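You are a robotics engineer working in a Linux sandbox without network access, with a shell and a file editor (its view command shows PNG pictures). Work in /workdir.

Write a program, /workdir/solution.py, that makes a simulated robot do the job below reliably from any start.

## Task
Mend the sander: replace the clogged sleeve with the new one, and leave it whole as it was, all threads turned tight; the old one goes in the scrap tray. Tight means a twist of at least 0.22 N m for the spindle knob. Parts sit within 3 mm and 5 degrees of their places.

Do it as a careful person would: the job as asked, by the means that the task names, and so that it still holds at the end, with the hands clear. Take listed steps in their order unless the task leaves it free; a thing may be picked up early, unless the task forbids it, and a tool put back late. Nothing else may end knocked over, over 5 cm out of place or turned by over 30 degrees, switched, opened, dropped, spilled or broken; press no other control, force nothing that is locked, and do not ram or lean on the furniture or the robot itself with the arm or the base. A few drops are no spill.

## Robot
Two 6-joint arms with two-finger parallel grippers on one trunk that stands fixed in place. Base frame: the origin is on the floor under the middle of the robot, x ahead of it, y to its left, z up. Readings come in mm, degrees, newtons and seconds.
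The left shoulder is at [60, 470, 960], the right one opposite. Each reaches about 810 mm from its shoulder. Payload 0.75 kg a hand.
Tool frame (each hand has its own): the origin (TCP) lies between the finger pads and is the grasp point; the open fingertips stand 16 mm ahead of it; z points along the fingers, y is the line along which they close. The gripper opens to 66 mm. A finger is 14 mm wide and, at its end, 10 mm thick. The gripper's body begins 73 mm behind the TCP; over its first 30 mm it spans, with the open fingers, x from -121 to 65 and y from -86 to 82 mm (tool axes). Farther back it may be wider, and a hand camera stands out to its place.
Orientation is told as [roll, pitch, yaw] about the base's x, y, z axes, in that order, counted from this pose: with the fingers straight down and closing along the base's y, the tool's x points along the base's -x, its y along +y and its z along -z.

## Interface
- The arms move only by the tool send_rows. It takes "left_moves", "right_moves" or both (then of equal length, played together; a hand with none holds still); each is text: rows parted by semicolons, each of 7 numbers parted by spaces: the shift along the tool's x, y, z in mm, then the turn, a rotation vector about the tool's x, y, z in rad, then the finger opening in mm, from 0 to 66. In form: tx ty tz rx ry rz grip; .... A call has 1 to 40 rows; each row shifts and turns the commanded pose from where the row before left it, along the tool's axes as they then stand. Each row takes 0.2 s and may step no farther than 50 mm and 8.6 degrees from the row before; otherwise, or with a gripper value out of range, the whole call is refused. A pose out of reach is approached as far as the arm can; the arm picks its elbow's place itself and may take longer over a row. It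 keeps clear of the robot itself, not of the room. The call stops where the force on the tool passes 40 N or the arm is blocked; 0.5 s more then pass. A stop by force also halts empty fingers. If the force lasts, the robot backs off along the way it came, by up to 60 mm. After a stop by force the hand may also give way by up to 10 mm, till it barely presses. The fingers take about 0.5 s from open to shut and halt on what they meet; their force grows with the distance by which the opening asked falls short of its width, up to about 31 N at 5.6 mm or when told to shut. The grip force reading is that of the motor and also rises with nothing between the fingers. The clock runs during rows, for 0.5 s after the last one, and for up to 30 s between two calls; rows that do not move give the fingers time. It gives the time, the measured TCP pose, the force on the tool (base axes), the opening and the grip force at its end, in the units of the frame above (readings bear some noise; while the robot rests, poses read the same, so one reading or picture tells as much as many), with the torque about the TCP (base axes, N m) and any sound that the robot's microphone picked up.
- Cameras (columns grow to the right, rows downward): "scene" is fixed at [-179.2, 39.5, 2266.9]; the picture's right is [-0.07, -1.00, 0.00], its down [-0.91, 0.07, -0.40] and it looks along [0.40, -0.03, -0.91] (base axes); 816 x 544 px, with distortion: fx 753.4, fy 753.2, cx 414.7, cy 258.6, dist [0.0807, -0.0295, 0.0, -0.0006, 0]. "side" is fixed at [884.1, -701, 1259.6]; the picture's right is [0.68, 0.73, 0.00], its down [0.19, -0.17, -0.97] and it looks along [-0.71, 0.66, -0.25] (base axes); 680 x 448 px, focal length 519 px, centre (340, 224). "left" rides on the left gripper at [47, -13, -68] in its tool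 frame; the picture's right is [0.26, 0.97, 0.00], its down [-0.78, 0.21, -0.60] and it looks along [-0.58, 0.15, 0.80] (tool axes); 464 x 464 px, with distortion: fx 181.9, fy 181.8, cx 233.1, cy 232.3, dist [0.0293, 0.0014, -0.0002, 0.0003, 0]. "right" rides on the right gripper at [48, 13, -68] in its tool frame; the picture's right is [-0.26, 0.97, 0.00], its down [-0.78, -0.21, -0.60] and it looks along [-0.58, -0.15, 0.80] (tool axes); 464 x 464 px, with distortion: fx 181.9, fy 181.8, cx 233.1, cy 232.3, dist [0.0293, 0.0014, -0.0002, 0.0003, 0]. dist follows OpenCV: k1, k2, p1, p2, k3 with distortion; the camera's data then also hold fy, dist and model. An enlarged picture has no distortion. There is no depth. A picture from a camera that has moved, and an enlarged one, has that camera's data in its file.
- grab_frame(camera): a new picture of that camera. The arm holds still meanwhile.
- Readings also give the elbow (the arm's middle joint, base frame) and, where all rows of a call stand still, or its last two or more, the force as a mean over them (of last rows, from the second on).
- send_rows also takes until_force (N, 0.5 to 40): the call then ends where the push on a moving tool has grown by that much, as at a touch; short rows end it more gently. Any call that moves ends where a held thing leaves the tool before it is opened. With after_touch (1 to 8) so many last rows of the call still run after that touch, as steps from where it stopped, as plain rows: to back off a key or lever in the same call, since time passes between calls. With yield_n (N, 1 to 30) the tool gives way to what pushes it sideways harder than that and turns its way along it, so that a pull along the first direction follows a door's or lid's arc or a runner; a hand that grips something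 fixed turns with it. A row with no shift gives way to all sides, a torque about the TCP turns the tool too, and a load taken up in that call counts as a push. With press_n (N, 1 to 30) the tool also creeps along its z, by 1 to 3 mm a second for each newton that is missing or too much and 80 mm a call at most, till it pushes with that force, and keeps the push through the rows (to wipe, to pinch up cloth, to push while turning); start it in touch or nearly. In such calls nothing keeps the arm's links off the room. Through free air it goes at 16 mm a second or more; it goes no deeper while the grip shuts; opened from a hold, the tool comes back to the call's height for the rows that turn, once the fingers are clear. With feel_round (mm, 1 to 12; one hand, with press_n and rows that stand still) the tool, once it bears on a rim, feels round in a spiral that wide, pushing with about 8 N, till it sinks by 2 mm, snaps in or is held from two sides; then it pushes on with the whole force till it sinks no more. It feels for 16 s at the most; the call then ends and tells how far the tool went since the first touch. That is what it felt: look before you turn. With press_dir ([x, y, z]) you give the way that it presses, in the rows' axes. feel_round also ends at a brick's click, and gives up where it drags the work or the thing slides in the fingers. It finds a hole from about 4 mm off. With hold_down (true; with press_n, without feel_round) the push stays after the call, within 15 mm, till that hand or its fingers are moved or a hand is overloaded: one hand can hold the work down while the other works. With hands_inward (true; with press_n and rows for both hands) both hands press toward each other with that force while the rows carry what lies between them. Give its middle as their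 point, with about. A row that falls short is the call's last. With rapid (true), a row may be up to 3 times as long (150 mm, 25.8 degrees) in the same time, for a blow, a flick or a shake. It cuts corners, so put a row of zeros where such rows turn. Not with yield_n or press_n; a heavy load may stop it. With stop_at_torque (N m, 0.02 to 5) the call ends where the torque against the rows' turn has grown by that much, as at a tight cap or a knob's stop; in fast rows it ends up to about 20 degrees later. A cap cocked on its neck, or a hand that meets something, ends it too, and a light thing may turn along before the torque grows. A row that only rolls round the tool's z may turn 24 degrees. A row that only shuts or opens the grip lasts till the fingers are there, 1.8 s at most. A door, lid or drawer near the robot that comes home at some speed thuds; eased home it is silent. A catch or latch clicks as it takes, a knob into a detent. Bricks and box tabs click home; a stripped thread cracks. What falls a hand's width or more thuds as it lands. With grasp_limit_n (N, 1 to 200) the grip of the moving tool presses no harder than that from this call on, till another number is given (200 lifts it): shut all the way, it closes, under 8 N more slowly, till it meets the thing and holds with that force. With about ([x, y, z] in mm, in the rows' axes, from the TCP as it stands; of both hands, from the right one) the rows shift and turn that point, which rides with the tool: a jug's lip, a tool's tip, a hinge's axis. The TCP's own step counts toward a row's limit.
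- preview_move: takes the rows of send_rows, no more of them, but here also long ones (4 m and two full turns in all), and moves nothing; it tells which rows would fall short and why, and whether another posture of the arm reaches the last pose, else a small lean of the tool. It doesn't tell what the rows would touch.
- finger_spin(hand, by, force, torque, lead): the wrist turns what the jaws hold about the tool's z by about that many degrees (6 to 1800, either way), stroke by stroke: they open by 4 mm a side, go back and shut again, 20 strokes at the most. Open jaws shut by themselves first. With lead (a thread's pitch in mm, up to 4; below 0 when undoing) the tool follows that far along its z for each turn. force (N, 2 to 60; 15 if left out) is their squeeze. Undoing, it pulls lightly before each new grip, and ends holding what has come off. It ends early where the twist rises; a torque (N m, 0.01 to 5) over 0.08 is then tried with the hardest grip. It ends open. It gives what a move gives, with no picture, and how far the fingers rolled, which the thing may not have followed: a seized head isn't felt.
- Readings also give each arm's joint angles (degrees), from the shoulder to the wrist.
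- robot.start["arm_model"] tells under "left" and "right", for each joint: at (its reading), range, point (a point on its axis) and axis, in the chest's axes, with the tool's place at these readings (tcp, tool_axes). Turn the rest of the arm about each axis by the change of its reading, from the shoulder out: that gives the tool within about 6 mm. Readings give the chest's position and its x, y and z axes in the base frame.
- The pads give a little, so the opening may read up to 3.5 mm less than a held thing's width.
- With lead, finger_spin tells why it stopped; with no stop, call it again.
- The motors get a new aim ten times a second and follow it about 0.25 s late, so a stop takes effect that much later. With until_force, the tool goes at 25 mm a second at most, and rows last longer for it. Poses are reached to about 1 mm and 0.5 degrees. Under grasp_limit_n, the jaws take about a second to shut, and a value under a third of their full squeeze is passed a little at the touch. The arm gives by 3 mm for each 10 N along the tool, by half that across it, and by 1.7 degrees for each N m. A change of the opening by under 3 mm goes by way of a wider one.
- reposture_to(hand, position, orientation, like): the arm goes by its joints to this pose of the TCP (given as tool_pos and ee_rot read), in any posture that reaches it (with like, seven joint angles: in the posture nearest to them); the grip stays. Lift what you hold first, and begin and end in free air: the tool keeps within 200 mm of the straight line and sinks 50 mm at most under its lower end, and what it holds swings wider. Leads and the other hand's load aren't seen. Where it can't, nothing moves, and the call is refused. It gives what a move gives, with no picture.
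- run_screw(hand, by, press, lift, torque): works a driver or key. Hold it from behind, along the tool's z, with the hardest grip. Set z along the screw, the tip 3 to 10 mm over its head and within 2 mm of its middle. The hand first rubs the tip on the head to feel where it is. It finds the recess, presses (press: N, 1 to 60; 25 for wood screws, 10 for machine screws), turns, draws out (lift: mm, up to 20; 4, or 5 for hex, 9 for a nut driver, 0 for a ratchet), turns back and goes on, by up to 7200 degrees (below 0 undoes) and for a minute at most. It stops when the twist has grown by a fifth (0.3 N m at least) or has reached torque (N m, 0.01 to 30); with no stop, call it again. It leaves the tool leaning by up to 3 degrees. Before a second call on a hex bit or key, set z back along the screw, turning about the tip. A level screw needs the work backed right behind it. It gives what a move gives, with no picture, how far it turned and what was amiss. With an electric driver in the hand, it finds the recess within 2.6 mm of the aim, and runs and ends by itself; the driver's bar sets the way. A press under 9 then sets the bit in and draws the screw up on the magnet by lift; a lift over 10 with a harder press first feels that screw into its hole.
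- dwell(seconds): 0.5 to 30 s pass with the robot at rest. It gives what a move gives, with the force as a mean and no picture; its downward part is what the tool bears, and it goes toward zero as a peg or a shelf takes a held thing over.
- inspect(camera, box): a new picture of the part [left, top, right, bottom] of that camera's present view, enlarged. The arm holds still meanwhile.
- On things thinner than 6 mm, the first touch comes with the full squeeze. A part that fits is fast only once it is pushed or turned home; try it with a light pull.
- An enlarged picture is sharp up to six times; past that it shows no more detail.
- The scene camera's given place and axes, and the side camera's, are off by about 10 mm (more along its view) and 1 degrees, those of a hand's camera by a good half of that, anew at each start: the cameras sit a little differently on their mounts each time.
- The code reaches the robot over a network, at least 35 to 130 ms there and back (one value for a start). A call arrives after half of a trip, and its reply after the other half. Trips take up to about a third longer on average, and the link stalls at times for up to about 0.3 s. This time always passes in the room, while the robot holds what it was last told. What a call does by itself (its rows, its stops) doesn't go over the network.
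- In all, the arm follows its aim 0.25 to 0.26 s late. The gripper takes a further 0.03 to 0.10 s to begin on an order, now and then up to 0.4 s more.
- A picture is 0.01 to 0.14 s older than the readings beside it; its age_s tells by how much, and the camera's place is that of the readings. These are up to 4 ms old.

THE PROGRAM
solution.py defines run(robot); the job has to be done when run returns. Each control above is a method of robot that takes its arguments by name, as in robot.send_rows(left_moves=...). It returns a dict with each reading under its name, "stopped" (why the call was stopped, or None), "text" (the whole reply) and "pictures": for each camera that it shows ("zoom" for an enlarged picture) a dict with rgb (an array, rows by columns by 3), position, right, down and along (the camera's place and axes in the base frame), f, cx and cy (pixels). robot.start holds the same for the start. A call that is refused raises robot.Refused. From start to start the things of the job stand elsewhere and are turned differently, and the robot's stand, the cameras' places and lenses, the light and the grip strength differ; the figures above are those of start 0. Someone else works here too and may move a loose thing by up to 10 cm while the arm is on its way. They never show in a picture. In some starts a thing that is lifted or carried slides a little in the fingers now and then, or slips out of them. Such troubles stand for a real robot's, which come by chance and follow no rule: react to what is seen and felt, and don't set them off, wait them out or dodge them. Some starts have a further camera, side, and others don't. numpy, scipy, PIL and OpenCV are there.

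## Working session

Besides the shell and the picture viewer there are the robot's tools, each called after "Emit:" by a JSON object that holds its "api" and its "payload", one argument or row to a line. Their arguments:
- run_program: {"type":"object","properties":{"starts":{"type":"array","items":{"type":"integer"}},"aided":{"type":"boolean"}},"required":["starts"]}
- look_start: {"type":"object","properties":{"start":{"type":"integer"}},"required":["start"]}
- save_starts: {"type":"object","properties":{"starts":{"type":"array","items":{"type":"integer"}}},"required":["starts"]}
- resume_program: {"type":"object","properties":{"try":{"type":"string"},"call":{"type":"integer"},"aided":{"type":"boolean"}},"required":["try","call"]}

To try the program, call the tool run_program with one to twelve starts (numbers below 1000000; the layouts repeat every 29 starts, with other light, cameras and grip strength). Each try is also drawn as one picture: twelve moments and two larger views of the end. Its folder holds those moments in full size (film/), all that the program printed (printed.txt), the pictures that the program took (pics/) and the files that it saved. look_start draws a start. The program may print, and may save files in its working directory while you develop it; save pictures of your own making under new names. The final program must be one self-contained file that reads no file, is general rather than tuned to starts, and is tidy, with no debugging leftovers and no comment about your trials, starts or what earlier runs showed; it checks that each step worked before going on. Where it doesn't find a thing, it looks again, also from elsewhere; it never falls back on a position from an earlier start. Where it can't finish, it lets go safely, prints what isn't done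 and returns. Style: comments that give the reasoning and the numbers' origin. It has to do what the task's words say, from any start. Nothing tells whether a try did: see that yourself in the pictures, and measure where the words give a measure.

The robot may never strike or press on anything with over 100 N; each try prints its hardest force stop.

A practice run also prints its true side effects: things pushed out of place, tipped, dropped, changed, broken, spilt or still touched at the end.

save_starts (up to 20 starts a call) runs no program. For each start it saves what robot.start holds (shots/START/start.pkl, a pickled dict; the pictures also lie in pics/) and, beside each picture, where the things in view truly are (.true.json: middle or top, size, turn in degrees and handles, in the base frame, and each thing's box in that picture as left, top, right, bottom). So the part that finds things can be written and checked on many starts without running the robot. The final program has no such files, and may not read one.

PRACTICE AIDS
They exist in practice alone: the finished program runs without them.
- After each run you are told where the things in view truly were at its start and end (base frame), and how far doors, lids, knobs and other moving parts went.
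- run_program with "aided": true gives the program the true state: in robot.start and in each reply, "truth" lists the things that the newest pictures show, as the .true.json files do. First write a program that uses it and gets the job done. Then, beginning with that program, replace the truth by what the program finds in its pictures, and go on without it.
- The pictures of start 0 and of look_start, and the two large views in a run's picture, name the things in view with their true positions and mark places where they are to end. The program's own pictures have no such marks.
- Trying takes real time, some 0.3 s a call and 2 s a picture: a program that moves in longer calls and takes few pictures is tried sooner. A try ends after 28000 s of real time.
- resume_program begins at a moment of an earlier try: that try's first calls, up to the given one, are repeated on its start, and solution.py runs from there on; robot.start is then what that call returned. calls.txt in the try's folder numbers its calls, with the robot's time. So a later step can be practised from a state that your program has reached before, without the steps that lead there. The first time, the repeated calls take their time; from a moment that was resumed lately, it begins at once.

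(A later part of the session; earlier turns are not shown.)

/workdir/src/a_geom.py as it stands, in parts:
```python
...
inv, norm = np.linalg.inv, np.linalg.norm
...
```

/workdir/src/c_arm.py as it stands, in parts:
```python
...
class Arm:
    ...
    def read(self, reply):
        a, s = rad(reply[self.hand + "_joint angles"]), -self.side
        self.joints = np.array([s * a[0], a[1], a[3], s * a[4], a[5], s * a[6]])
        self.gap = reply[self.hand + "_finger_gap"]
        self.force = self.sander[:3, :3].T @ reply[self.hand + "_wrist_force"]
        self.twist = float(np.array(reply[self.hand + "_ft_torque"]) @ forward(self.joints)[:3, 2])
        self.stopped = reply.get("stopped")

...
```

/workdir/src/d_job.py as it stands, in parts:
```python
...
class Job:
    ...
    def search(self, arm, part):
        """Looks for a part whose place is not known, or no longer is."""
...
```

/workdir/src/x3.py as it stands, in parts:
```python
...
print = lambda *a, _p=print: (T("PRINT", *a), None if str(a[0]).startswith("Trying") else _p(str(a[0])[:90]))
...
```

```bash
cd /workdir && python - <<'EOF'
import glob,re,numpy as np
for d in sorted(glob.glob('runs/02[2457]*')):
    L=open(d+'/trace.txt').read().split('\n');ev=[];first=True;gaps=[];name=None
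    for l in L:
        m=re.search(r'PICK (\w+ ?\w*?) (left|right)',l)
        if m: first=True;name=m[1]
        m=re.search(r'grip tip\[.*,([-\d.]+)\] gap ([\d.]+)/(\d+)',l)
        if m and name=='collar' and int(m[3])>20 and float(m[2])>5: gaps.append('%s@%s'%(m[2],m[1]))
        m=re.search(r'^ *([\d.]+) .*check_grasp True [\d./]+ d\[(.*?)\]\[(.*?)\] (\w+)',l)
        if m:
            dd=np.array(eval(m[2]));r=np.array(eval(m[3]))
            if not first and (np.linalg.norm(dd)>2.0 or np.abs(r).max()>4): ev.append('%s %s d%s r%.0f'%(m[1],m[4],dd,np.abs(r).max()))
            first=False
        if 'STOP' in l and 'left the tool' in l: ev.append('SLIP %s %s'%(name,l.split()[0]))
    print(d[5:],gaps,ev)
EOF
```

```text
022_start1 ['20.6@90.3', '19.6@3.0'] ['554.3 knob d[ 0.  -0.  -2.2] r1']
022_start10 ['19.9@91.7'] []
022_start13 ['20.8@91.5', '20.9@1.9'] []
022_start15 ['19.4@90.3', '19.4@7.5'] ['254.4 clogged d[ 0.   0.  -5.6] r0']
022_start2 ['20.8@91.3', '20.7@1.4'] ['580.1 knob d[-0.2  0.  -4. ] r0']
022_start3 ['19.5@91.1', '19.4@4.2'] []
022_start4 ['21.1@91.0'] ['SLIP collar 178.0']
022_start5 ['20.8@88.2', '20.8@3.3'] []
022_start6 ['20.8@89.9'] ['SLIP new sleeve 342.0']
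022_start7 ['20.9@92.3', '20.3@5.6'] []
022_start8 ['20.8@91.0', '20.9@3.8'] []
022_start9 ['19.4@91.7'] []
024_start10 ['19.4@91.3', '20.6@5.1'] []
024_start9 ['19.5@89.9', '19.4@2.1'] []
025_start11 ['19.8@90.3'] []
025_start12 ['20.7@91.3', '20.8@2.7'] []
025_start14 ['20.8@90.0', '20.6@1.3'] ['407.8 new d[-0.1 -0.  -6.4] r0', '555.4 knob d[-0.1 -0.  -3.6] r1']
025_start16 ['19.7@89.6', '19.5@0.8'] []
025_start17 ['20.7@88.1', '19.5@4.5'] []
025_start18 ['20.8@90.3', '20.6@90.6', '20.5@2.9'] ['SLIP collar 175.0']
025_start19 ['19.6@88.8', '19.6@5.1'] []
025_start20 [] []
025_start21 ['20.4@90.4', '19.9@2.6'] []
025_start22 ['20.7@89.7', '20.7@2.3'] []
025_start4 ['20.8@88.7', '20.4@2.7'] []
025_start6 ['20.8@88.9', '19.4@1.9', '20.9@4.6'] ['196.2 collar d[-0.1 -0.  -3.2] r0', 'SLIP collar 562.5']
027_start11 ['19.4@88.6', '19.4@2.6'] ['157.2 knob d[-0.  -0.1 -3.3] r0']
027_start20 ['19.7@88.9', '19.2@5.4'] []
027_start23 ['19.5@90.0', '19.5@4.1'] ['SLIP collar 644.6']
027_start24 ['19.5@91.9', '19.3@2.8'] []
027_start25 ['20.7@92.6', '19.2@3.0', '19.7@2.6'] ['299.8 clogged d[-0.2  0.1 -8. ] r2']
027_start26 ['19.5@91.6', '20.9@4.6'] []
027_start27 ['19.6@90.0', '19.8@2.7'] ['364.8 new d[ 11.6  -0.  -24.1] r0', '414.1 new d[ 2.  -0.1 -0.1] r1']
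027_start28 [] []
```

```bash
cd /workdir && awk '$1>=660 && $1<712' runs/027_start23/trace.txt | grep -v "sight True" | cut -c1-175 | head -32; echo;  awk '$1>=384 && $1<412' runs/027_start20/trace.txt | grep -v "sight True" | cut -c1-150
```

```text
660.6 #605    settle True n=2 [4.6,0.6,0.4] tip[6.3,354.0,176.2] gap 66.1/0 F[3,-1,2] tw-0.01 q[0,-18,90,-0,109,-0]
660.6 #605    settle True n=0 [4.6,0.6,0.4] tip[6.3,354.0,176.2] gap 66.1/0 F[3,-1,2] tw-0.01 q[0,-18,90,-0,109,-0]
660.6 #607    scan 9 [0,0,100] 0.18/13 [-1,-15,93] l3 0
660.6 #608    scan 132 [-82,1,-10] 0.88/71 [-68,-4,12] l90 1
660.6 #608    search n=13 collar [-63.1,1.4,11.6] y52 l89.8 TRUE[-69,-1,3] y29 t90
660.6 #608  plan left cost 60.1 q[-67,42,55,41,117,44] local 38 up[0.00,0.00,1.00]
660.6 #608  PICK collar left
660.6 #608    plan left cost 60.1 q[-67,42,55,41,117,44] local 38 up[0.00,0.00,1.00]
680.6 #616    settle False n=8 [20.4,30.6,9.6] tip[-67.8,23.5,61.7] gap 66.1/0 F[-0,2,-1] tw-0.02 q[-68,39,54,48,126,55]
680.6 #616       move #605 n1 want[-0.0,-19.0,91.0,0.0,109.0,0.0] aim[-0.5,-19.5,91.9,-0.5,108.8,-2.0] q[0.2,-18.0,90.0,-0.0,109.2,-0.1] F[3,-1,2]
680.6 #616       move #609 n16 want[-67.8,41.1,40.8,47.6,127.7,56.2] aim[-68.4,39.6,42.8,47.0,127.3,54.3] q[-68.7,37.3,47.8,47.2,125.6,53.6] F[-0,6,-2]
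680.6 #616       move #610 n2 want[-67.8,41.1,40.8,47.6,127.7,56.2] aim[-67.5,43.4,35.8,47.4,129.3,56.9] q[-68.6,38.2,46.4,47.3,125.6,53.9] F[-1,5,-2]
680.6 #616       move #611 n2 want[-67.8,41.1,40.8,47.6,127.7,56.2] aim[-66.6,46.4,33.8,47.7,131.4,59.2] q[-67.9,39.1,48.8,46.4,125.3,53.9] F[0,-2,1]
680.6 #616       move #612 n2 want[-67.8,41.1,40.8,47.6,127.7,56.2] aim[-66.5,48.1,33.8,48.8,133.8,61.4] q[-67.9,39.2,51.4,46.6,125.3,54.3] F[-0,-1,-0]
680.6 #616       move #613 n3 want[-67.8,41.1,40.8,47.6,127.7,56.2] aim[-66.4,48.1,33.8,49.8,134.7,63.2] q[-67.7,39.3,53.7,47.3,125.6,55.3] F[1,3,0]
680.6 #616       move #614 n3 want[-67.8,41.1,40.8,47.6,127.7,56.2] aim[-66.4,48.1,33.8,50.0,134.7,63.2] q[-67.7,39.3,53.4,47.5,125.8,55.3] F[-1,2,-1]
680.6 #616       move #615 n3 want[-67.8,41.1,40.8,47.6,127.7,56.2] aim[-66.5,48.1,33.8,50.1,134.7,63.2] q[-67.6,39.3,53.8,47.6,125.7,55.3] F[-1,3,-1]
680.6 #616       move #616 n3 want[-67.8,41.1,40.8,47.6,127.7,56.2] aim[-66.6,48.1,33.8,50.1,134.7,63.2] q[-67.8,39.3,54.0,47.6,125.7,55.3] F[-0,2,-1]
689.6 #624    settle False n=8 [17.6,20.7,6.7] tip[-71.5,20.6,23.5] gap 66.1/0 F[-0,1,-1] tw0.01 q[-68,40,59,43,121,48]
689.6 #624       move #616 n3 want[-67.8,41.1,40.8,47.6,127.7,56.2] aim[-66.6,48.1,33.8,50.1,134.7,63.2] q[-67.8,39.3,54.0,47.6,125.7,55.3] F[-0,2,-1]
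689.6 #624       move #617 n2 want[-67.8,40.2,51.8,43.0,120.9,47.5] aim[-66.6,47.2,44.8,45.4,127.9,54.5] q[-67.7,40.8,58.0,45.7,121.1,49.9] F[-0,2,1]
689.6 #624       move #618 n2 want[-67.8,40.2,51.8,43.0,120.9,47.5] aim[-66.6,46.5,44.8,42.7,127.7,52.2] q[-67.6,41.1,58.3,43.3,121.0,48.4] F[-0,2,-1]
689.6 #624       move #619 n2 want[-67.8,40.2,51.8,43.0,120.9,47.5] aim[-66.8,45.6,44.8,42.4,127.6,51.3] q[-67.6,40.8,58.9,43.1,120.5,47.3] F[1,-2,-2]
689.6 #624       move #620 n2 want[-67.8,40.2,51.8,43.0,120.9,47.5] aim[-66.9,45.0,44.8,42.2,127.9,51.5] q[-67.7,40.4,58.5,43.0,120.9,47.7] F[0,-1,-1]
689.6 #624       move #621 n2 want[-67.8,40.2,51.8,43.0,120.9,47.5] aim[-67.0,44.7,44.8,42.2,127.9,51.4] q[-67.8,40.0,58.7,42.8,120.9,47.5] F[0,-1,-1]
689.6 #624       move #622 n2 want[-67.8,40.2,51.8,43.0,120.9,47.5] aim[-67.0,44.9,44.8,42.3,127.9,51.4] q[-67.8,40.0,58.6,42.8,120.9,47.5] F[0,-0,-2]
689.6 #624       move #623 n2 want[-67.8,40.2,51.8,43.0,120.9,47.5] aim[-66.9,45.0,44.8,42.5,127.9,51.4] q[-67.9,40.0,58.5,42.9,120.9,47.5] F[-0,1,-1]
689.6 #624       move #624 n2 want[-67.8,40.2,51.8,43.0,120.9,47.5] aim[-66.8,45.2,44.8,42.6,127.9,51.5] q[-67.9,40.0,58.7,43.0,120.9,47.5] F[-0,1,-1]
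689.6 #624    !!! Mishap the left arm does not get where it is sent
689.6 #624  PRINT Trying again: the left arm does not get where it is sent
689.6 #624  RECOVER collar
706.9 #639    !!! Mishap the left arm cannot lift

384.3 #338    settle True n=1 [1.8,2.4,0.2] tip[-60.2,-61.6,56.6] gap 52.8/9 F[-1,-1,-0] tw-0.00 q[61,19,73,1,62,-0]
387.4 #342    lower n=4 2.1 at[-61.0,-63.1,2.1] tip[-60.4,-61.8,49.2] gap 52.8/9 F[2,2,4] tw0.01 q[61,18,75,1,60,0]
388.8 #343    grip tip[-60.4,-61.8,48.7] gap 65.8/0 F[2,1,0] tw0.04 q[61,18,75,1,60,0]
388.8 #343    settle True n=0 [0.0,2.5,0.0] tip[-60.4,-61.8,48.7] gap 65.8/0 F[2,1,0] tw0.04 q[61,18,75,1,60,0]
392.9 #347    rise n=4 tip[-60.3,-62.4,97.9] gap 65.8/0 F[-2,-2,-2] tw0.00 q[61,18,66,1,69,0]
392.9 #349    spot True 1.00/179 d[-2.5,1.2,-4.0][0.0,-1.1,-0.0] new sleeve [-62.6,-63.1,-1.9] y57 l1.1 TRUE[-64,-61,0] y8 t0
392.9 #349  plan left cost 2.8 q[-66,23,66,12,73,-40] local 20 up[0.00,0.00,1.00]
398.3 #350  settle True n=1 [3.2,3.3,0.4] tip[-196.2,-523.7,173.9] gap 65.8/0 F[-2,1,-3] tw0.03 q[0,-18,90,-0,109,-0]
398.3 #350  settle True n=0 [3.2,3.3,0.4] tip[-196.2,-523.7,173.9] gap 65.8/0 F[-2,1,-3] tw0.03 q[0,-18,90,-0,109,-0]
398.3 #350  PICK new sleeve left
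398.3 #350    plan left cost 2.8 q[-66,23,66,12,73,-40] local 20 up[0.00,0.00,1.00]
403.0 #351    MOVED spindle sander [4,-18,12] 0.0
404.9 #353    MOVED spindle sander [-5,18,-13] 0.0
406.6 #355    settle True n=5 [1.1,4.0,0.4] tip[-61.3,-66.8,92.6] gap 66.1/0 F[0,-0,-2] tw0.02 q[-66,25,53,12,84,-38]
406.6 #355    settle True n=0 [1.1,4.0,0.4] tip[-61.3,-66.8,92.6] gap 66.1/0 F[0,-0,-2] tw0.02 q[-66,25,53,12,84,-38]
406.6 #357    spot True 0.98/176 d[-1.8,0.4,0.7][0.6,-0.5,0.0] new sleeve [-62.6,-61.4,-1.2] y57 l0.7 TRUE[-64,-60,0] y8 t0
406.6 #357    plan left cost 4.1 q[-66,22,67,11,72,-40] local 20 up[0.00,0.00,1.00]
406.6 #357    settle True n=0 [2.9,5.1,1.3] tip[-60.8,-66.2,92.2] gap 66.1/0 F[0,-0,-2] tw0.02 q[-66,25,53,12,84,-38]
409.6 #359    settle True n=2 [0.4,1.1,0.4] tip[-62.0,-63.2,80.2] gap 66.1/0 F[1,-6,1] tw0.00 q[-66,22,60,11,78,-39]
409.6 #361    spot True 0.99/178 d[-0.4,-0.9,0.6][0.3,-0.3,0.0] new sleeve [-63.0,-61.9,-0.6] y57 l0.5 TRUE[-64,-60,0] y8 t0
411.2 #362    settle True n=1 [0.8,0.9,0.4] tip[-61.2,-62.8,46.8] gap 66.1/0 F[2,-5,1] tw0.03 q[-66,22,67,11,72,-40]
411.2 #362    settle True n=0 [0.8,3.1,0.4] tip[-61.2,-62.8,46.8] gap 66.1/0 F[2,-5,1] tw0.03 q[-66,22,67,11,72,-40]
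```

```bash
cd /workdir && ls && wc -l src/*.py && cat build.py && cat src/a_geom.py
```

```text
ba.py
build.py
dev.py
ed.py
fing.py
fing2.py
fing3.py
fing4.py
fm.pkl
fv.py
kin.py
loc0.py
pics
poses5.pkl
rec.py
rob.py
runs
shots
show.py
smoke.py
solution.py
src
src_022
src_old
st.py
start0
sv.py
t1.py
t2.py
t3.py
t4.py
t5.py
t6.py
tt.sh
util.py
v
vis0.py
vis1.py
  106 src/a_geom.py
  502 src/b_vision.py
  250 src/c_arm.py
  732 src/d_job.py
   22 src/e_run.py
    5 src/m1.py
   25 src/x1.py
   18 src/x2.py
   16 src/x3.py
  125 src/z_dev.py
 1801 total
import sys,pickle,base64,glob
# build.py main [run checkpoint]
src=''.join(open(f).read() for f in sorted(glob.glob('src/[a-e]_*.py')))
if sys.argv[1]!='final':
    src+=open('src/z_dev.py').read()
    if len(sys.argv)>2:
        run=glob.glob('runs/'+sys.argv[2]+'*')[0];c,b=pickle.load(open(run+'/ck.pkl','rb'))[sys.argv[3]];src+='RESUME=%r\n'%((sys.argv[3],c,base64.b64encode(b).decode()),);print('resume',run,'call',c)
    src+=open(f'src/{sys.argv[1]}.py').read()
open('solution.py','w').write(src);compile(src,'s','exec')
import copy

import cv2
import numpy as np
from scipy.ndimage import gaussian_filter1d
from scipy.spatial.transform import Rotation

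inv, norm = np.linalg.inv, np.linalg.norm
rad, deg = np.radians, np.degrees
UP = np.array([0.0, 0.0, 1.0])


class Trouble(Exception):
    """A step could not be done or could not be confirmed."""


class Mishap(Trouble):
    """A trouble after which it is worth looking around and trying again."""


# ---------------------------------------------------------------- poses (4 x 4, mm)

def turn(vector):
    return Rotation.from_rotvec(vector).as_matrix()


def turn_of(matrix):
    return Rotation.from_matrix(matrix[:3, :3]).as_rotvec()


def pose(place=(0, 0, 0), axes=np.eye(3)):
    out = np.eye(4)
    out[:3, :3], out[:3, 3] = axes, place
    return out


def step(x):
    """The pose of a shift x[:3] and a rotation vector x[3:]."""
    return pose(x[:3], turn(x[3:]))


def step_of(matrix):
    return np.r_[matrix[:3, 3], turn_of(matrix)]


def apply(matrix, points):
    return np.asarray(points, float) @ matrix[:3, :3].T + matrix[:3, 3]


def shifted(matrix, by):
    return pose(by) @ matrix


def about_y(angle):
    return turn([0, angle, 0])


def about_z(angle):
    return turn([0, 0, angle])


def heading(vector):
    return np.arctan2(vector[1], vector[0])


def upright(place, yaw=0.0):
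    return pose(place, about_z(yaw))


def yaw_of(matrix):
    return heading(matrix[:3, 0])


def lean(matrix):
    """Degrees between a pose's z and the vertical."""
    return deg(np.arccos(np.clip(matrix[2, 2], -1, 1)))


def unit(vector):
    return vector / max(norm(vector), 1e-9)


def swing(start, end):
    """The least turn that takes one unit vector into another."""
    axis = np.cross(start, end) + [1e-9, 0, 0]  # opposite vectors leave the axis free
    return turn(unit(axis) * np.arctan2(norm(axis), np.dot(start, end)))


def rows(*columns):
    return np.stack(np.broadcast_arrays(*columns), 1).astype(float)


def cage(radius, low, high):
    """Points on the two rims of a cylinder."""
    a = np.arange(16) * np.pi / 8
    return np.vstack([rows(radius * np.cos(a), radius * np.sin(a), z) for z in (low, high)])


def lattice(*spans):
    """All combinations of the given values, one to a row."""
    return np.stack(np.meshgrid(*spans, indexing="ij"), -1).reshape(-1, len(spans)).astype(float)


def span(half, stride):
    count = int(np.ceil(half / stride))
    return np.arange(-count, count + 1) * stride
```

```bash
cd /workdir && cat src/b_vision.py
```

```text
# ---------------------------------------------------------------- shapes

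class Shape:
    """A thing that stands along its own z. Solids (radius, from, to) hide what is behind them;
    rims (radius, height, slack) and walls (radius, from, to, slack) are the edges it shows.
    Slack is how far, in mm, an edge may lie from the model. Rests are the tilts at which it can lie
    on a level surface, each with the headings (degrees) that look different enough to be tried."""

    def __init__(self, name, height, solids, rims=(), walls=(), rests=((0, [0]),)):
        self.name, self.height, self.solids, self.rims, self.walls = name, height, solids, rims, walls
        self.radius = max(solid[0] for solid in solids)
        self.hull = np.vstack([cage(*solid) for solid in solids])
        # The star comes to rest on two lobes, which lie 36 degrees to either side of its -x.
        self.rests = [pose(axes=about_z(rad(towards))) @ inv(self.footing(about_y(rad(tilt)) @ UP))
                      for tilt, headings in rests for towards in headings]

    def footing(self, up):
        """With this direction of the shape pointing up: the level frame under its middle that it stands on."""
        middle = UP * self.height / 2
        return pose(middle + up * ((self.hull - middle) @ up).min(), swing(UP, up))

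    def edges(self, eye):
        """Rows of point, tangent and slack, as seen from this place in the shape's frame."""
        out = [np.zeros((0, 7))]
        for radius, z, slack in self.rims:
            a = np.linspace(0, 2 * np.pi, int(14 + 1.6 * radius), endpoint=False)
            out.append(rows(radius * np.cos(a), radius * np.sin(a), z, -np.sin(a), np.cos(a), 0, slack))
        for radius, low, high, slack in self.walls:
            z = np.linspace(low + 1.5, high - 1.5, int(3 + (high - low) / 4))
            graze = np.arccos(min(1.0, radius / max(norm(eye[:2]), 1e-6)))
            for a in heading(eye) + np.array([-graze, graze]):
                out.append(rows(radius * np.cos(a), radius * np.sin(a), z, 0, 0, 1, slack))
        return self.unhidden(np.vstack(out), eye)

    def unhidden(self, edges, eye):
        return edges[~self.hides(edges[:, :3], eye)]

    def hides(self, points, eye, margin=-0.1):
        """Which points lie behind a solid, its radius grown by the margin. The ends are drawn in a little,
        which spares the edges that lie on them."""
        hidden = np.zeros(len(points), bool)
        way = eye - points
        rise = np.where(abs(way[:, 2]) < 1e-6, 1e-6, way[:, 2])
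        nearest = -(points[:, :2] * way[:, :2]).sum(1) / ((way[:, :2] ** 2).sum(1) + 1e-9)
        for radius, low, high in self.solids:
            inset = 0.1 if margin < 0 else 1.0
            a, b = (low + inset - points[:, 2]) / rise, (high - inset - points[:, 2]) / rise
            first, last = np.maximum(np.minimum(a, b), 0), np.minimum(np.maximum(a, b), 1)
            at = np.clip(nearest, first, last)[:, None]
            hidden |= (first < last) & (norm(points[:, :2] + at * way[:, :2], axis=1) < radius + margin)
        return hidden

    def distance(self, points):
        """How near these points come to the shape, or to what it stands on."""
        across = norm(points[:, :2], axis=1)
        return min(np.hypot(np.maximum(across - radius, 0), np.maximum(points[:, 2] - high, 0)).min()
                   for radius, _, high in self.solids)


class Star(Shape):
    """The knob: five lobes, one of them along its x, over a round hub. Being black, the star shows
    its outline only: those edges of either face whose sight lines miss the other face."""
    MEAN, LOBE, LOW, HIGH = 17.03, 2.71, 8.7, 19.45

    def edges(self, eye):
        a = np.linspace(0, 2 * np.pi, 90, endpoint=False)
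        flat = (self.MEAN + self.LOBE * np.cos(5 * a))[:, None] * np.c_[np.cos(a), np.sin(a)]
        along = np.roll(flat, -1, 0) - np.roll(flat, 1, 0)
        along /= norm(along, axis=1, keepdims=True)
        facing = ((eye[:2] - flat) * np.c_[along[:, 1], -along[:, 0]]).sum(1) > 0
        out = [super().edges(eye)]
        for z, other in ((self.LOW, self.HIGH), (self.HIGH, self.LOW)):
            beyond = (eye[2] - z) * (other - z) > 0  # the other face is the nearer one
            there = flat + (eye[:2] - flat) * (other - z) / (eye[2] - z + 1e-6)
            clear = norm(there, axis=1) > self.MEAN + self.LOBE * np.cos(5 * np.arctan2(there[:, 1], there[:, 0]))
            out.append(rows(*flat.T, z, *along.T, 0, 0.2)[clear & (facing == beyond)])
        return np.vstack(out)


class Table(Shape):
    """The sander's square table, its red ring, and the drum and stud that stand on it."""
    HALF = 99.7

    def edges(self, eye):
        t, h = np.linspace(-0.92, 0.92, 24) * self.HALF, self.HALF
        sides = [rows(s * h, t, 0, 0, 1, 0, 0.8) for s in (-1, 1)] + [rows(t, s * h, 0, 1, 0, 0, 0.8) for s in (-1, 1)]
        return np.vstack([super().edges(eye), self.unhidden(np.vstack(sides), eye)])

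    def hides(self, points, eye, margin=-0.1):
        crossing = points[:, :2] + (eye[:2] - points[:, :2]) * points[:, 2:] / (points[:, 2:] - eye[2] + 1e-9)
        under = (points[:, 2] < -15) & (abs(crossing).max(1, initial=0) < self.HALF)
        return under | super().hides(points, eye, margin)


class Tray(Shape):
    """The scrap tray, from the middle of its floor. Only its four walls are in a hand's way."""

    def distance(self, points):
        across = abs(points[:, :2]).max(1) - TRAY_WIDTH / 2
        return np.hypot(across, np.maximum(points[:, 2] - self.height, 0)).min()


RING, DRUM_TOP, STUD_TOP, BENCH = 41.95, 76, 114, -78
TRAY_WIDTH, TRAY_HEIGHT, TRAY_FLOOR = 130, 30, 4
SCRAP_TRAY = Tray("tray", TRAY_HEIGHT - TRAY_FLOOR, [(TRAY_WIDTH / 2, -TRAY_FLOOR, -2)])
SANDER = Table("sander", 114, [(25, 0, 72), (23, 72, 76), (3.86, 76, 114)],
               [(RING, 0, 0.1), (25, 0, 0.3), (23, 76, 0.6)], [(25, 0, 72, 0.15), (3.86, 77, 113, 0.15)])
SLEEVE = Shape("sleeve", 76, [(27.7, 0, 76)], [(27.7, 0, 0.5), (25.25, 0, 0.1), (27.7, 76, 0.1), (25.25, 76, 0.1)],
               [(27.7, 0, 76, 0.15)], [(0, [0]), (90, range(0, 180, 9))])
WASHER = Shape("washer", 9, [(28, 0, 9)], [(28, 0, 0.15), (28, 9, 0.1), (4.5, 0, 0.1), (4.5, 9, 0.1)], [(28, 0, 9, 0.1)])
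COLLAR = Shape("collar", 14, [(10.95, 0, 14)], [(10.95, 0, 0.1), (10.95, 14, 0.1), (4.5, 0, 0.1), (4.5, 14, 0.1)],
               [(10.95, 0, 14, 0.1)], [(0, [0]), (90, range(0, 180, 18))])
KNOB = Star("knob", 20, [(9, 0, 8), (19.75, 8, 19.5)], [(9, 0, 0.3), (4.5, 0, 0.3), (4.55, 19.6, 0.2)], [(9, 0, 8, 0.2)],
            [(0, range(0, 72, 18)), (180, range(0, 72, 18)), (43, range(0, 360, 20)), (90, range(0, 360, 20))])
KNOB_BULK = Shape("knob", 20, [(11, 0, 8), (21, 8, 24)])  # where its turn and height are not known

FINGER_X = 3.4


class Fingers:
    """The two fingers in the tool frame: wedges that widen from a 10 mm wide tip, 16 mm ahead of
    the TCP. Corner points are (x, y outward of the pad, z), measured from their outlines."""
    TIP_OUT, TIP_NEAR, TIP_FAR = (5.13, 1.05, 16), (5.13, 0.05, 16), (-5.13, 0.05, 16)
    BACK_OUT, BACK_FAR = (12.67, 20.34, -25), (-19.9, 4.06, -25)

    radius = 40

    def __init__(self, gap):
        self.gap = gap

    def edges(self, eye=None):
        """Tangents run so that the edge's normal in the picture points away from the finger."""
        out = []
        for side in (-1, 1):
            for a, b, way, at in ((self.TIP_OUT, self.BACK_OUT, 1, np.linspace(0.08, 1, 24)),
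                                  (self.TIP_NEAR, self.TIP_FAR, -1, np.linspace(0.2, 0.8, 8)),
                                  (self.TIP_FAR, self.BACK_FAR, -1, np.linspace(0.08, 1, 24))):
                a, b = [np.array([x + FINGER_X, side * (self.gap / 2 + y), z]) for x, y, z in (a, b)]
                out.append(rows(*(a + np.outer(at, b - a)).T, *(side * way * (b - a) / norm(b - a)), 0.1))
        return np.vstack(out)

    def hides(self, points, eye, margin):
        hidden = np.zeros(len(points), bool)
        for side in (-1, 1):
            corner = np.array([FINGER_X, side * self.gap / 2, 16])
            faces = np.array([[0, 0, 1], [0, -side, 0], [0, side, 0.47], [1, 0, 0.18], [-1, 0, 0.36]])
            limits = np.array([margin, -0.3, 1.1 + margin, 5.2 + margin, 5.2 + margin])
            start, end = (points - corner) @ faces.T - limits, (eye - corner) @ faces.T - limits
            cross = start / np.where(start == end, 1e-9, start - end)
            first = np.where(start > 0, np.where(end > 0, 2, cross), 0).max(1)
            last = np.where((end > 0) & (start <= 0), cross, 1).min(1)
            hidden |= first < last
        return hidden


# ---------------------------------------------------------------- pictures

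RED, GREEN = 0, 1
CELL = 35


def sample(image, at):
    flat = np.asarray(at, np.float32).reshape(-1, 2)
    out = np.zeros((len(flat),) + image.shape[2:], np.float32)
    for k in range(0, len(flat), 30000):  # remap takes no more than 32767 columns
        part = flat[None, k:k + 30000]
        out[k:k + 30000] = cv2.remap(image, part, None, cv2.INTER_LINEAR, borderMode=cv2.BORDER_REPLICATE)[0]
    return out.reshape(at.shape[:-1] + image.shape[2:])


class View:
    """A picture with its lens. Points are in the camera's frame: right, down, along."""

    def __init__(self, picture):
        self.rgb = picture["rgb"].astype(np.float32)
        self.size = np.array(self.rgb.shape[1::-1])
        self.focal = np.array([picture["f"], picture.get("fy", picture["f"])])
        self.centre = np.array([picture["cx"], picture["cy"]]) - 0.5
        self.dist = np.array(picture.get("dist", np.zeros(5)), float)
        axes = np.array([picture["right"], picture["down"], picture["along"]]).T
        self.told = pose(picture["position"], Rotation.from_matrix(axes).as_matrix())
        self.tone = 16 * np.sqrt(self.rgb + 4)  # gives edges in the shade the weight of lit ones
        self.cached_field = None

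    def shrunk(self, factor):
        """The same picture with fewer pixels, for searching in long strides."""
        if factor < 1.2:
            return self
        small = copy.copy(self)
        small.size = np.round(self.size / factor).astype(int)
        small.rgb, small.tone = [cv2.resize(image, tuple(small.size.tolist()), interpolation=cv2.INTER_AREA)
                                 for image in (self.rgb, self.tone)]
        scale = small.size / self.size
        small.focal, small.centre, small.cached_field = self.focal * scale, (self.centre + 0.5) * scale - 0.5, None
        return small

    def pixels(self, points):
        x, y = np.moveaxis(points[..., :2] / np.maximum(points[..., 2:], 1e-3), -1, 0)
        k1, k2, p1, p2, k3 = self.dist
        r = np.minimum(x * x + y * y, 6)
        bent = [x * k + 2 * p1 * x * y + p2 * (r + 2 * x * x), y * k + p1 * (r + 2 * y * y) + 2 * p2 * x * y]
        return np.clip(np.stack(bent, -1) * self.focal + self.centre, -1e4, 1e4)

    def rays(self, pixels):
        pixels = np.asarray(pixels, float)
        ray = np.concatenate([(pixels - self.centre) / self.focal, np.ones(pixels.shape[:-1] + (1,))], -1)
        for _ in range(8):
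            ray[..., :2] += (pixels - self.pixels(ray)) / self.focal
        return ray

    def inside(self, pixels, margin=3):
        return ((pixels > margin) & (pixels < self.size - 1 - margin)).all(-1)

    def sees(self, points, blockers, margin):
        """Which points are in the picture and not behind one of these (shape, pose in the camera's frame)."""
        seen = (points[:, 2] > 15) & self.inside(self.pixels(points))
        for shape, at in blockers:
            seen &= ~shape.hides(apply(inv(at), points), inv(at)[:3, 3], margin)
        return seen

    def project(self, placed, edges):
        """Pixels and unit normals of edges that belong to a thing at this pose."""
        at = self.pixels(apply(placed, edges[:, :3]))
        along = self.pixels(apply(placed, edges[:, :3] + 0.1 * edges[:, 3:6])) - at
        along /= norm(along, axis=1, keepdims=True) + 1e-9
        return at, np.c_[along[:, 1], -along[:, 0]]

    def tint(self, channel):
        """How far one colour stands over the other two, whatever the brightness."""
        own, total = self.rgb[..., channel], self.rgb.sum(2)
        return cv2.GaussianBlur(255 * (1.5 * own - total / 2) / (total + 30), (0, 0), 0.7)

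    def shows(self, channel):
        """Where one colour leads both others clearly. Wood is reddish too, but far more green than blue."""
        rgb = cv2.GaussianBlur(self.rgb, (0, 0), 0.8)
        others = np.delete(rgb, channel, 2)
        lead = rgb[..., channel] - others.max(2) - (np.ptp(others, axis=2) if channel == RED else 0)
        return lead > (0.10 if channel == RED else 0.025) * (rgb.sum(2) + 30)

    def blobs(self, channel):
        """The outlines of the patches in which one colour stands out, the largest first."""
        mask = cv2.morphologyEx(self.shows(channel).astype(np.uint8), cv2.MORPH_OPEN, np.ones((3, 3), np.uint8))
        found = [c for c in cv2.findContours(mask, cv2.RETR_EXTERNAL, cv2.CHAIN_APPROX_NONE)[0] if cv2.contourArea(c) > 40]
        return [c[:, 0].astype(np.float32) for c in sorted(found, key=cv2.contourArea, reverse=True)]

    def on_plane(self, camera, pixels, height):
        """Where the rays of these pixels meet a level plane, the camera having this pose."""
        way = self.rays(pixels) @ camera[:3, :3].T
        return camera[:3, 3] + way * (height - camera[2, 3]) / np.minimum(way[..., 2:], -0.05)

    def field(self):
        """The direction of the edge at each pixel (as cosine and sine of twice its angle), near 1 in
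        length for any clear edge, so that a faint one counts as much as a strong one."""
        if self.cached_field is None:
            image = cv2.GaussianBlur(self.tone, (0, 0), 0.8)
            gx, gy = cv2.Sobel(image, -1, 1, 0) / 8, cv2.Sobel(image, -1, 0, 1) / 8
            xx, yy, xy = [cv2.GaussianBlur(g.mean(2), (0, 0), 0.8) for g in (gx * gx, gy * gy, gx * gy)]
            self.cached_field = cv2.GaussianBlur(np.dstack([xx - yy, 2 * xy]) / (xx + yy + 3)[..., None], (0, 0), 1.3)
        return self.cached_field

    def find_edges(self, at, normals, reach, image=None):
        """Along each normal, the offset and strength of the best edge within reach. With an image of
        one channel, only edges that rise along the normal count."""
        offsets = np.arange(-reach - 3, reach + 3.01, 0.5)
        line = at[:, None] + offsets[:, None] * normals[:, None]
        beside = (normals[:, ::-1] * [1, -1])[:, None]
        profile = sum(sample(self.tone if image is None else image, line + k * beside) for k in (-1.5, 0, 1.5)) / 3
        slope = 2 * gaussian_filter1d(profile, 1.4, axis=1, order=1)
        slope = (np.sqrt((slope ** 2).mean(2)) if image is None else slope)[:, 4:-4]
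        offsets = offsets[5:-5]
        before, here, after = slope[:, :-2], slope[:, 1:-1], slope[:, 2:]
        merit = np.where((here >= before) & (here > after), np.sqrt(np.maximum(here, 0)), 0)
        best = (merit * np.exp(-0.5 * (offsets / reach) ** 2)).argmax(1)
        a, b, c, found = [x[np.arange(len(best)), best] for x in (before, here, after, merit)]
        return offsets[best] + 0.25 * (a - c) / np.minimum(a - 2 * b + c, -1e-6) * (found > 0), found ** 2


class Outline:
    """The edges that a thing shows to a camera. Its pieces are (shape, pose in the thing's frame);
    the things that may stand in the way are (shape, pose in the camera's frame)."""

    def __init__(self, view, pieces, blockers=()):
        self.view, self.pieces, self.blockers = view, pieces, list(blockers)

    def visible(self, placed):
        eye, out = inv(placed)[:3, 3], []
        for shape, at in self.pieces:
            edges = shape.edges(apply(inv(at), eye))
            play = 0 if shape is self.pieces[0][0] else 0.35  # the later pieces sit loosely on the first
            edges = np.c_[apply(at, edges[:, :3]), edges[:, 3:6] @ at[:3, :3].T, np.maximum(edges[:, 6], play)]
            for other, there in self.pieces:
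                if other is not shape:
                    edges = edges[~other.hides(apply(inv(there), edges[:, :3]), apply(inv(there), eye))]
            out.append(edges)
        edges = np.vstack(out)
        return edges[self.view.sees(apply(placed, edges[:, :3]), self.blockers, 0.4)]

    def scores(self, placed, steps):
        """How well the edges agree with the picture after each of these small steps; many edges count
        for somewhat more than few."""
        edges = self.visible(placed)
        if len(edges) < 12:
            return np.zeros(len(steps))
        _, n = self.view.project(placed, edges)
        doubled = np.c_[n[:, 0] ** 2 - n[:, 1] ** 2, 2 * n[:, 0] * n[:, 1]]
        moved = edges[:, :3] @ turn(steps[:, 3:]).transpose(0, 2, 1) + steps[:, None, :3]
        at = self.view.pixels(apply(placed, moved))
        return ((sample(self.view.field(), at) * doubled).sum(2) * self.view.inside(at)).sum(1) / len(edges) ** 0.75

    def matches(self, placed, reach):
        """Pairs the edges with those of the picture. Gives how far they miss at any pose, in units of
        their uncertainty, and how strong the picture's edges are."""
        view, edges = self.view, self.visible(placed)
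        if len(edges) < 12:
            return (lambda trial: np.zeros(0)), np.zeros(0)
        at, normals = view.project(placed, edges)
        offset, strength = view.find_edges(at, normals, reach)
        target = at + offset[:, None] * normals
        sigma = np.hypot(0.35, edges[:, 6] * view.focal[0] / apply(placed, edges[:, :3])[:, 2])
        return (lambda trial: ((view.pixels(apply(trial, edges[:, :3])) - target) * normals).sum(1) / sigma), strength

    def refine(self, placed, expected, spread, reaches=(4, 2.5, 2), closer=None):
        """Pulls the edges onto those of the picture (and of a closer one from the same place), the pose
        being held to the expected one within the spread (mm and rad). Gives the pose, the share of
        edges that were met, and their number."""
        outlines = [self] + ([Outline(closer, self.pieces, self.blockers)] if closer else [])
        for reach in reaches:
            misses, strength = zip(*[outline.matches(placed, reach) for outline in outlines])
            strength = np.concatenate(strength)
            if not len(strength):
                return placed, 0.0, 0

            def miss(trial):
                return np.concatenate([each(trial) for each in misses])

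            for _ in range(4):
                r = miss(placed)
                slopes = np.stack([(miss(placed @ step(1e-4 * x)) - r) / 1e-4 for x in np.eye(6)], 1)
                # Neighbouring points share their errors, so four of them count as one.
                weight = np.clip((strength - 1) / 4, 0, 1) / (1 + (r / (0.6 * reach)) ** 2) ** 2 / 4
                pull = step_of(inv(expected) @ placed) / spread ** 2
                placed = placed @ step(-np.linalg.solve(slopes.T @ (weight[:, None] * slopes) + np.diag(spread ** -2.0),
                                                        slopes.T @ (weight * r) + pull))
            met = (abs(miss(placed)) < 1.8) & (strength > 2)
        return placed, met.mean(), met.sum()

    def fit(self, expected, spread, steps, stride=1.5, leads=4):
        """Refines the few most promising steps from the expected pose and keeps the best. The steps lie
        a stride apart, so they are tried on a picture in which a stride is about three pixels."""
        shape, at = self.pieces[0]
        depth = max(apply(expected @ at, [0, 0, shape.height / 2])[2], 50)
        coarse = Outline(self.view.shrunk(stride * self.view.focal[0] / depth / 3), self.pieces, self.blockers)
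        scores, fits = coarse.scores(expected, steps), []
        scaled = steps * [1, 1, 1, *[shape.radius * 2] * 3]
        for lead in range(leads + 1):
            # Most often nothing has moved, so the step nearest to none is always given a try.
            best = norm(scaled, axis=1).argmin() if lead == 1 else scores.argmax()
            placed = expected @ step(steps[best])
            if coarse.view is not self.view:
                placed = coarse.refine(placed, expected, spread, (2.5, 1.5))[0]
            fits.append(self.refine(placed, expected, spread))
            scores[norm(scaled - scaled[best], axis=1) < 1.5 * stride] = -np.inf
            if fits[-1][1] > 0.9:
                break
        return best_of(fits)

    def fit_closely(self, expected, spread, steps, **options):
        """A sleeve's two rims, 2.5 mm apart, are easily taken for each other. So a poor fit is
        followed by a search round it in strides of half a millimetre."""
        fit = self.fit(expected, spread, steps, **options)
        if 0.4 < fit[1] < 0.88:
            return best_of([fit, self.fit(fit[0], spread, lattice(*[span(3, 0.5)] * 3, [0], [0], [0]), 0.5)])
        return fit


def best_of(fits):
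    return max(fits, key=lambda fit: fit[1] * np.sqrt(fit[2]))


def find_ring(view, expected, degrees, stride=0.6):
    """Swings and scales the sander's expected pose about the camera till its ring is red inside and
    grey outside. Gives that pose and the step in redness."""
    red, eye = np.clip(view.tint(RED), 15, 60), inv(expected)[:3, 3]
    a = np.linspace(0, 2 * np.pi, 48, endpoint=False)
    circle = RING * np.c_[np.cos(a), np.sin(a), 0 * a]
    circle = circle[~Shape("stack", 0, [(31, 0, 86), (24, 100, 120)]).hides(circle, eye)]
    if len(circle) < 8:
        return expected, 0.0
    swings = turn(rad(lattice(span(degrees, stride), span(degrees, stride), [0])))
    best = (0.0, expected)
    for scale in 1 + span(degrees / 100, 0.04):
        scaled = pose(scale * expected[:3, 3], expected[:3, :3])
        inner, outer = [view.pixels(apply(scaled, k * circle) @ swings.transpose(0, 2, 1)) for k in (0.95, 1.05)]
        contrast = ((sample(red, inner) - sample(red, outer)) * view.inside(outer)).mean(1)
        if contrast.max() > best[0]:
            best = (contrast.max(), pose(apply(pose(axes=swings[contrast.argmax()]), scaled[:3, 3]), expected[:3, :3]))
    return best[1], best[0]


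def find_sander(outline, expected, degrees):
    """The ring fixes the table's middle; all other edges then fix how the table is turned about it."""
    placed, contrast = find_ring(outline.view, expected, degrees + 2)
    if contrast < 8:
        return expected, 0.0, 0
    ring = Outline(outline.view, [(Shape("ring", 0, [(31, 0, 86)], [(RING, 0, 0.1)]), pose())], outline.blockers)
    placed = ring.refine(placed, placed, np.r_[10, 10, 10, rad([0.5, 0.5, 0.1])], (4, 2.5))[0]
    stride = max(0.6, degrees / 8)
    steps = lattice([0], [0], [0], rad(span(degrees, stride)), rad(span(degrees, stride)), rad(span(degrees, 1.5 * stride)))
    return outline.fit(placed, np.r_[5, 5, 5, rad([degrees] * 3) / 2], steps)


def survey_sander(outline):
    """The sander anywhere in a picture whose camera knows which way is up. Each red patch is tried as
    the ring, whose width gives the distance; the table may be turned any way. Gives its pose or None."""
    view, fits = outline.view, []
    for blob in view.blobs(RED)[:12]:
        centre, radius = cv2.minEnclosingCircle(blob)
        expected = pose(view.rays(centre) * RING * view.focal[0] / radius, view.told[:3, :3].T)
        expected, contrast = find_ring(view, expected, 0.6, 0.15)
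        for yaw in rad(span(40, 10)) if contrast > 15 else ():
            turned = expected @ upright([0, 0, 0], yaw)
            grid = lattice(span(0.06, 0.01), rad(span(5, 1)))
            steps = np.c_[grid[:, :1] * inv(turned)[:3, 3], np.zeros((len(grid), 2)), grid[:, 1]]
            fits.append(outline.fit(turned, np.r_[40, 40, 60, rad([1, 1, 10])], steps, leads=1))
    placed, share, count = max(fits, key=lambda fit: fit[1] * fit[2], default=(None, 0, 0))
    return placed if share > 0.6 and count > 120 else None


def find_tray(view, camera):
    """The tray's pose, or None. Cast on the bench and on the plane of the rim, its green
    silhouette gives two shadows; what they share is its footprint, which must be a square of its size."""
    blobs = view.blobs(GREEN)[:12]
    middles = [view.on_plane(camera, blob.mean(0), BENCH) for blob in blobs]
    for blob, middle in zip(blobs, middles):
        pieces = [other for other, at in zip(blobs, middles) if norm(at - middle) < TRAY_WIDTH]
        for points in (blob, np.vstack(pieces)):
            shadows = [cv2.convexHull(view.on_plane(camera, points, z)[:, :2].astype(np.float32))
                       for z in (BENCH, BENCH + TRAY_HEIGHT)]
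            area, footprint = cv2.intersectConvexConvex(*shadows)
            if area > 0.6 * TRAY_WIDTH ** 2:
                centre, sides, angle = cv2.minAreaRect(footprint)
                if all(abs(side - TRAY_WIDTH) < 15 for side in sides) and norm(centre) < 800:
                    return upright([*centre, BENCH + TRAY_FLOOR], rad(angle))
    return None


def fit_tray(view, camera, blockers, around):
    """The tray's pose as a hand above it sees it, or None. Mapped onto the plane of its rim,
    the tray is a green square, which need not be in view as a whole."""
    offsets, reach = span(200, 4), span(96, 4)
    places = around[:2] + lattice(offsets, offsets)
    points = apply(inv(camera), rows(*places.T, BENCH + TRAY_HEIGHT))
    seen = view.sees(points, blockers, 3)
    green = seen * sample(view.shows(GREEN).astype(np.float32), view.pixels(points))
    fits = []
    for yaw in rad(np.arange(0, 90, 3)):
        square = abs(lattice(reach, reach) @ about_z(yaw)[:2, :2]).max(1) < TRAY_WIDTH / 2
        met, missed = [cv2.filter2D(cells.reshape(len(offsets), -1), -1, square.reshape(len(reach), -1) / square.sum(),
                                    borderType=cv2.BORDER_CONSTANT).ravel() for cells in (green, seen - green)]
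        merit = met - missed - norm(places - around[:2], axis=1) / 5000
        fits.append((merit.max(), met[merit.argmax()], missed[merit.argmax()], *places[merit.argmax()], yaw))
    _, met, missed, x, y, yaw = max(fits)
    return upright([x, y, BENCH + TRAY_FLOOR], yaw) if met > 0.2 and missed < 0.25 * met else None


def scan(view, camera, shape, blockers, guesses):
    """Tries a shape in each guessed pose, slid about by half a cell; it looks much the same that far.
    Gives the poses that the picture bears out, the best first."""
    middle = np.mean([guess[:3, 3] for guess in guesses], 0)
    coarse = view.shrunk(view.focal[0] / norm(camera[:3, 3] - middle) / 1.2)
    steps, leads = lattice(*[span(CELL / 2, 2.5)] * 2, *[[0]] * 4), []
    for guess in guesses:
        scores = Outline(coarse, [(shape, pose(axes=guess[:3, :3]))], blockers).scores(inv(camera) @ pose(guess[:3, 3]), steps)
        leads.append((scores.max(), shifted(guess, steps[scores.argmax(), :3])))
    centre, finds = pose(UP * shape.height / 2), []
    outline = Outline(view, [(shape, inv(centre))], blockers)
    spread = np.r_[5, 5, 5, rad([6, 6, 12 if shape is KNOB else 0.01])]
    steps = lattice(*[span(3, 1.5)] * 3, *[rad(span(4, 4))] * 2, [0])
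    for rank, (_, lead) in enumerate(sorted(leads, key=lambda lead: -lead[0])[:8]):
        placed, share, count = (outline.fit if rank > 2 else outline.fit_closely)(inv(camera) @ lead @ centre, spread, steps, leads=1)
        # A few edges of a thing that is mostly hidden would fit almost anywhere.
        if share > 0.8 and count > 0.6 * len(shape.edges(apply(centre, inv(placed)[:3, 3]))):
            finds.append((share, camera @ placed @ inv(centre)))
    return [found for _, found in sorted(finds, key=lambda find: -find[0])]


def find_fingers(view, gap, mount):
    """Where the camera truly sits on the hand, from the dark fingers' outline. Gives that pose and
    the share of the outline that was met."""
    outline, expected = Outline(view, [(Fingers(gap), pose())]), inv(mount)
    edges = outline.visible(expected)
    _, normals = view.project(expected, edges)
    shifts = lattice(*[span(16, 2)] * 3)
    at = view.pixels(apply(expected, edges[:, :3] + shifts[:, None]))
    aside, grey = normals * view.focal[0] / 70, view.tone.mean(2)
    contrast = np.clip(sample(grey, at + aside) - sample(grey, at - aside), -50, 50).mean(1)
    placed = expected @ pose(shifts[contrast.argmax()])
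    placed, share, _ = outline.refine(placed, expected, np.r_[20, 20, 20, rad([0.3] * 3)], (6, 4, 2.5, 2))
    return inv(placed), share
```

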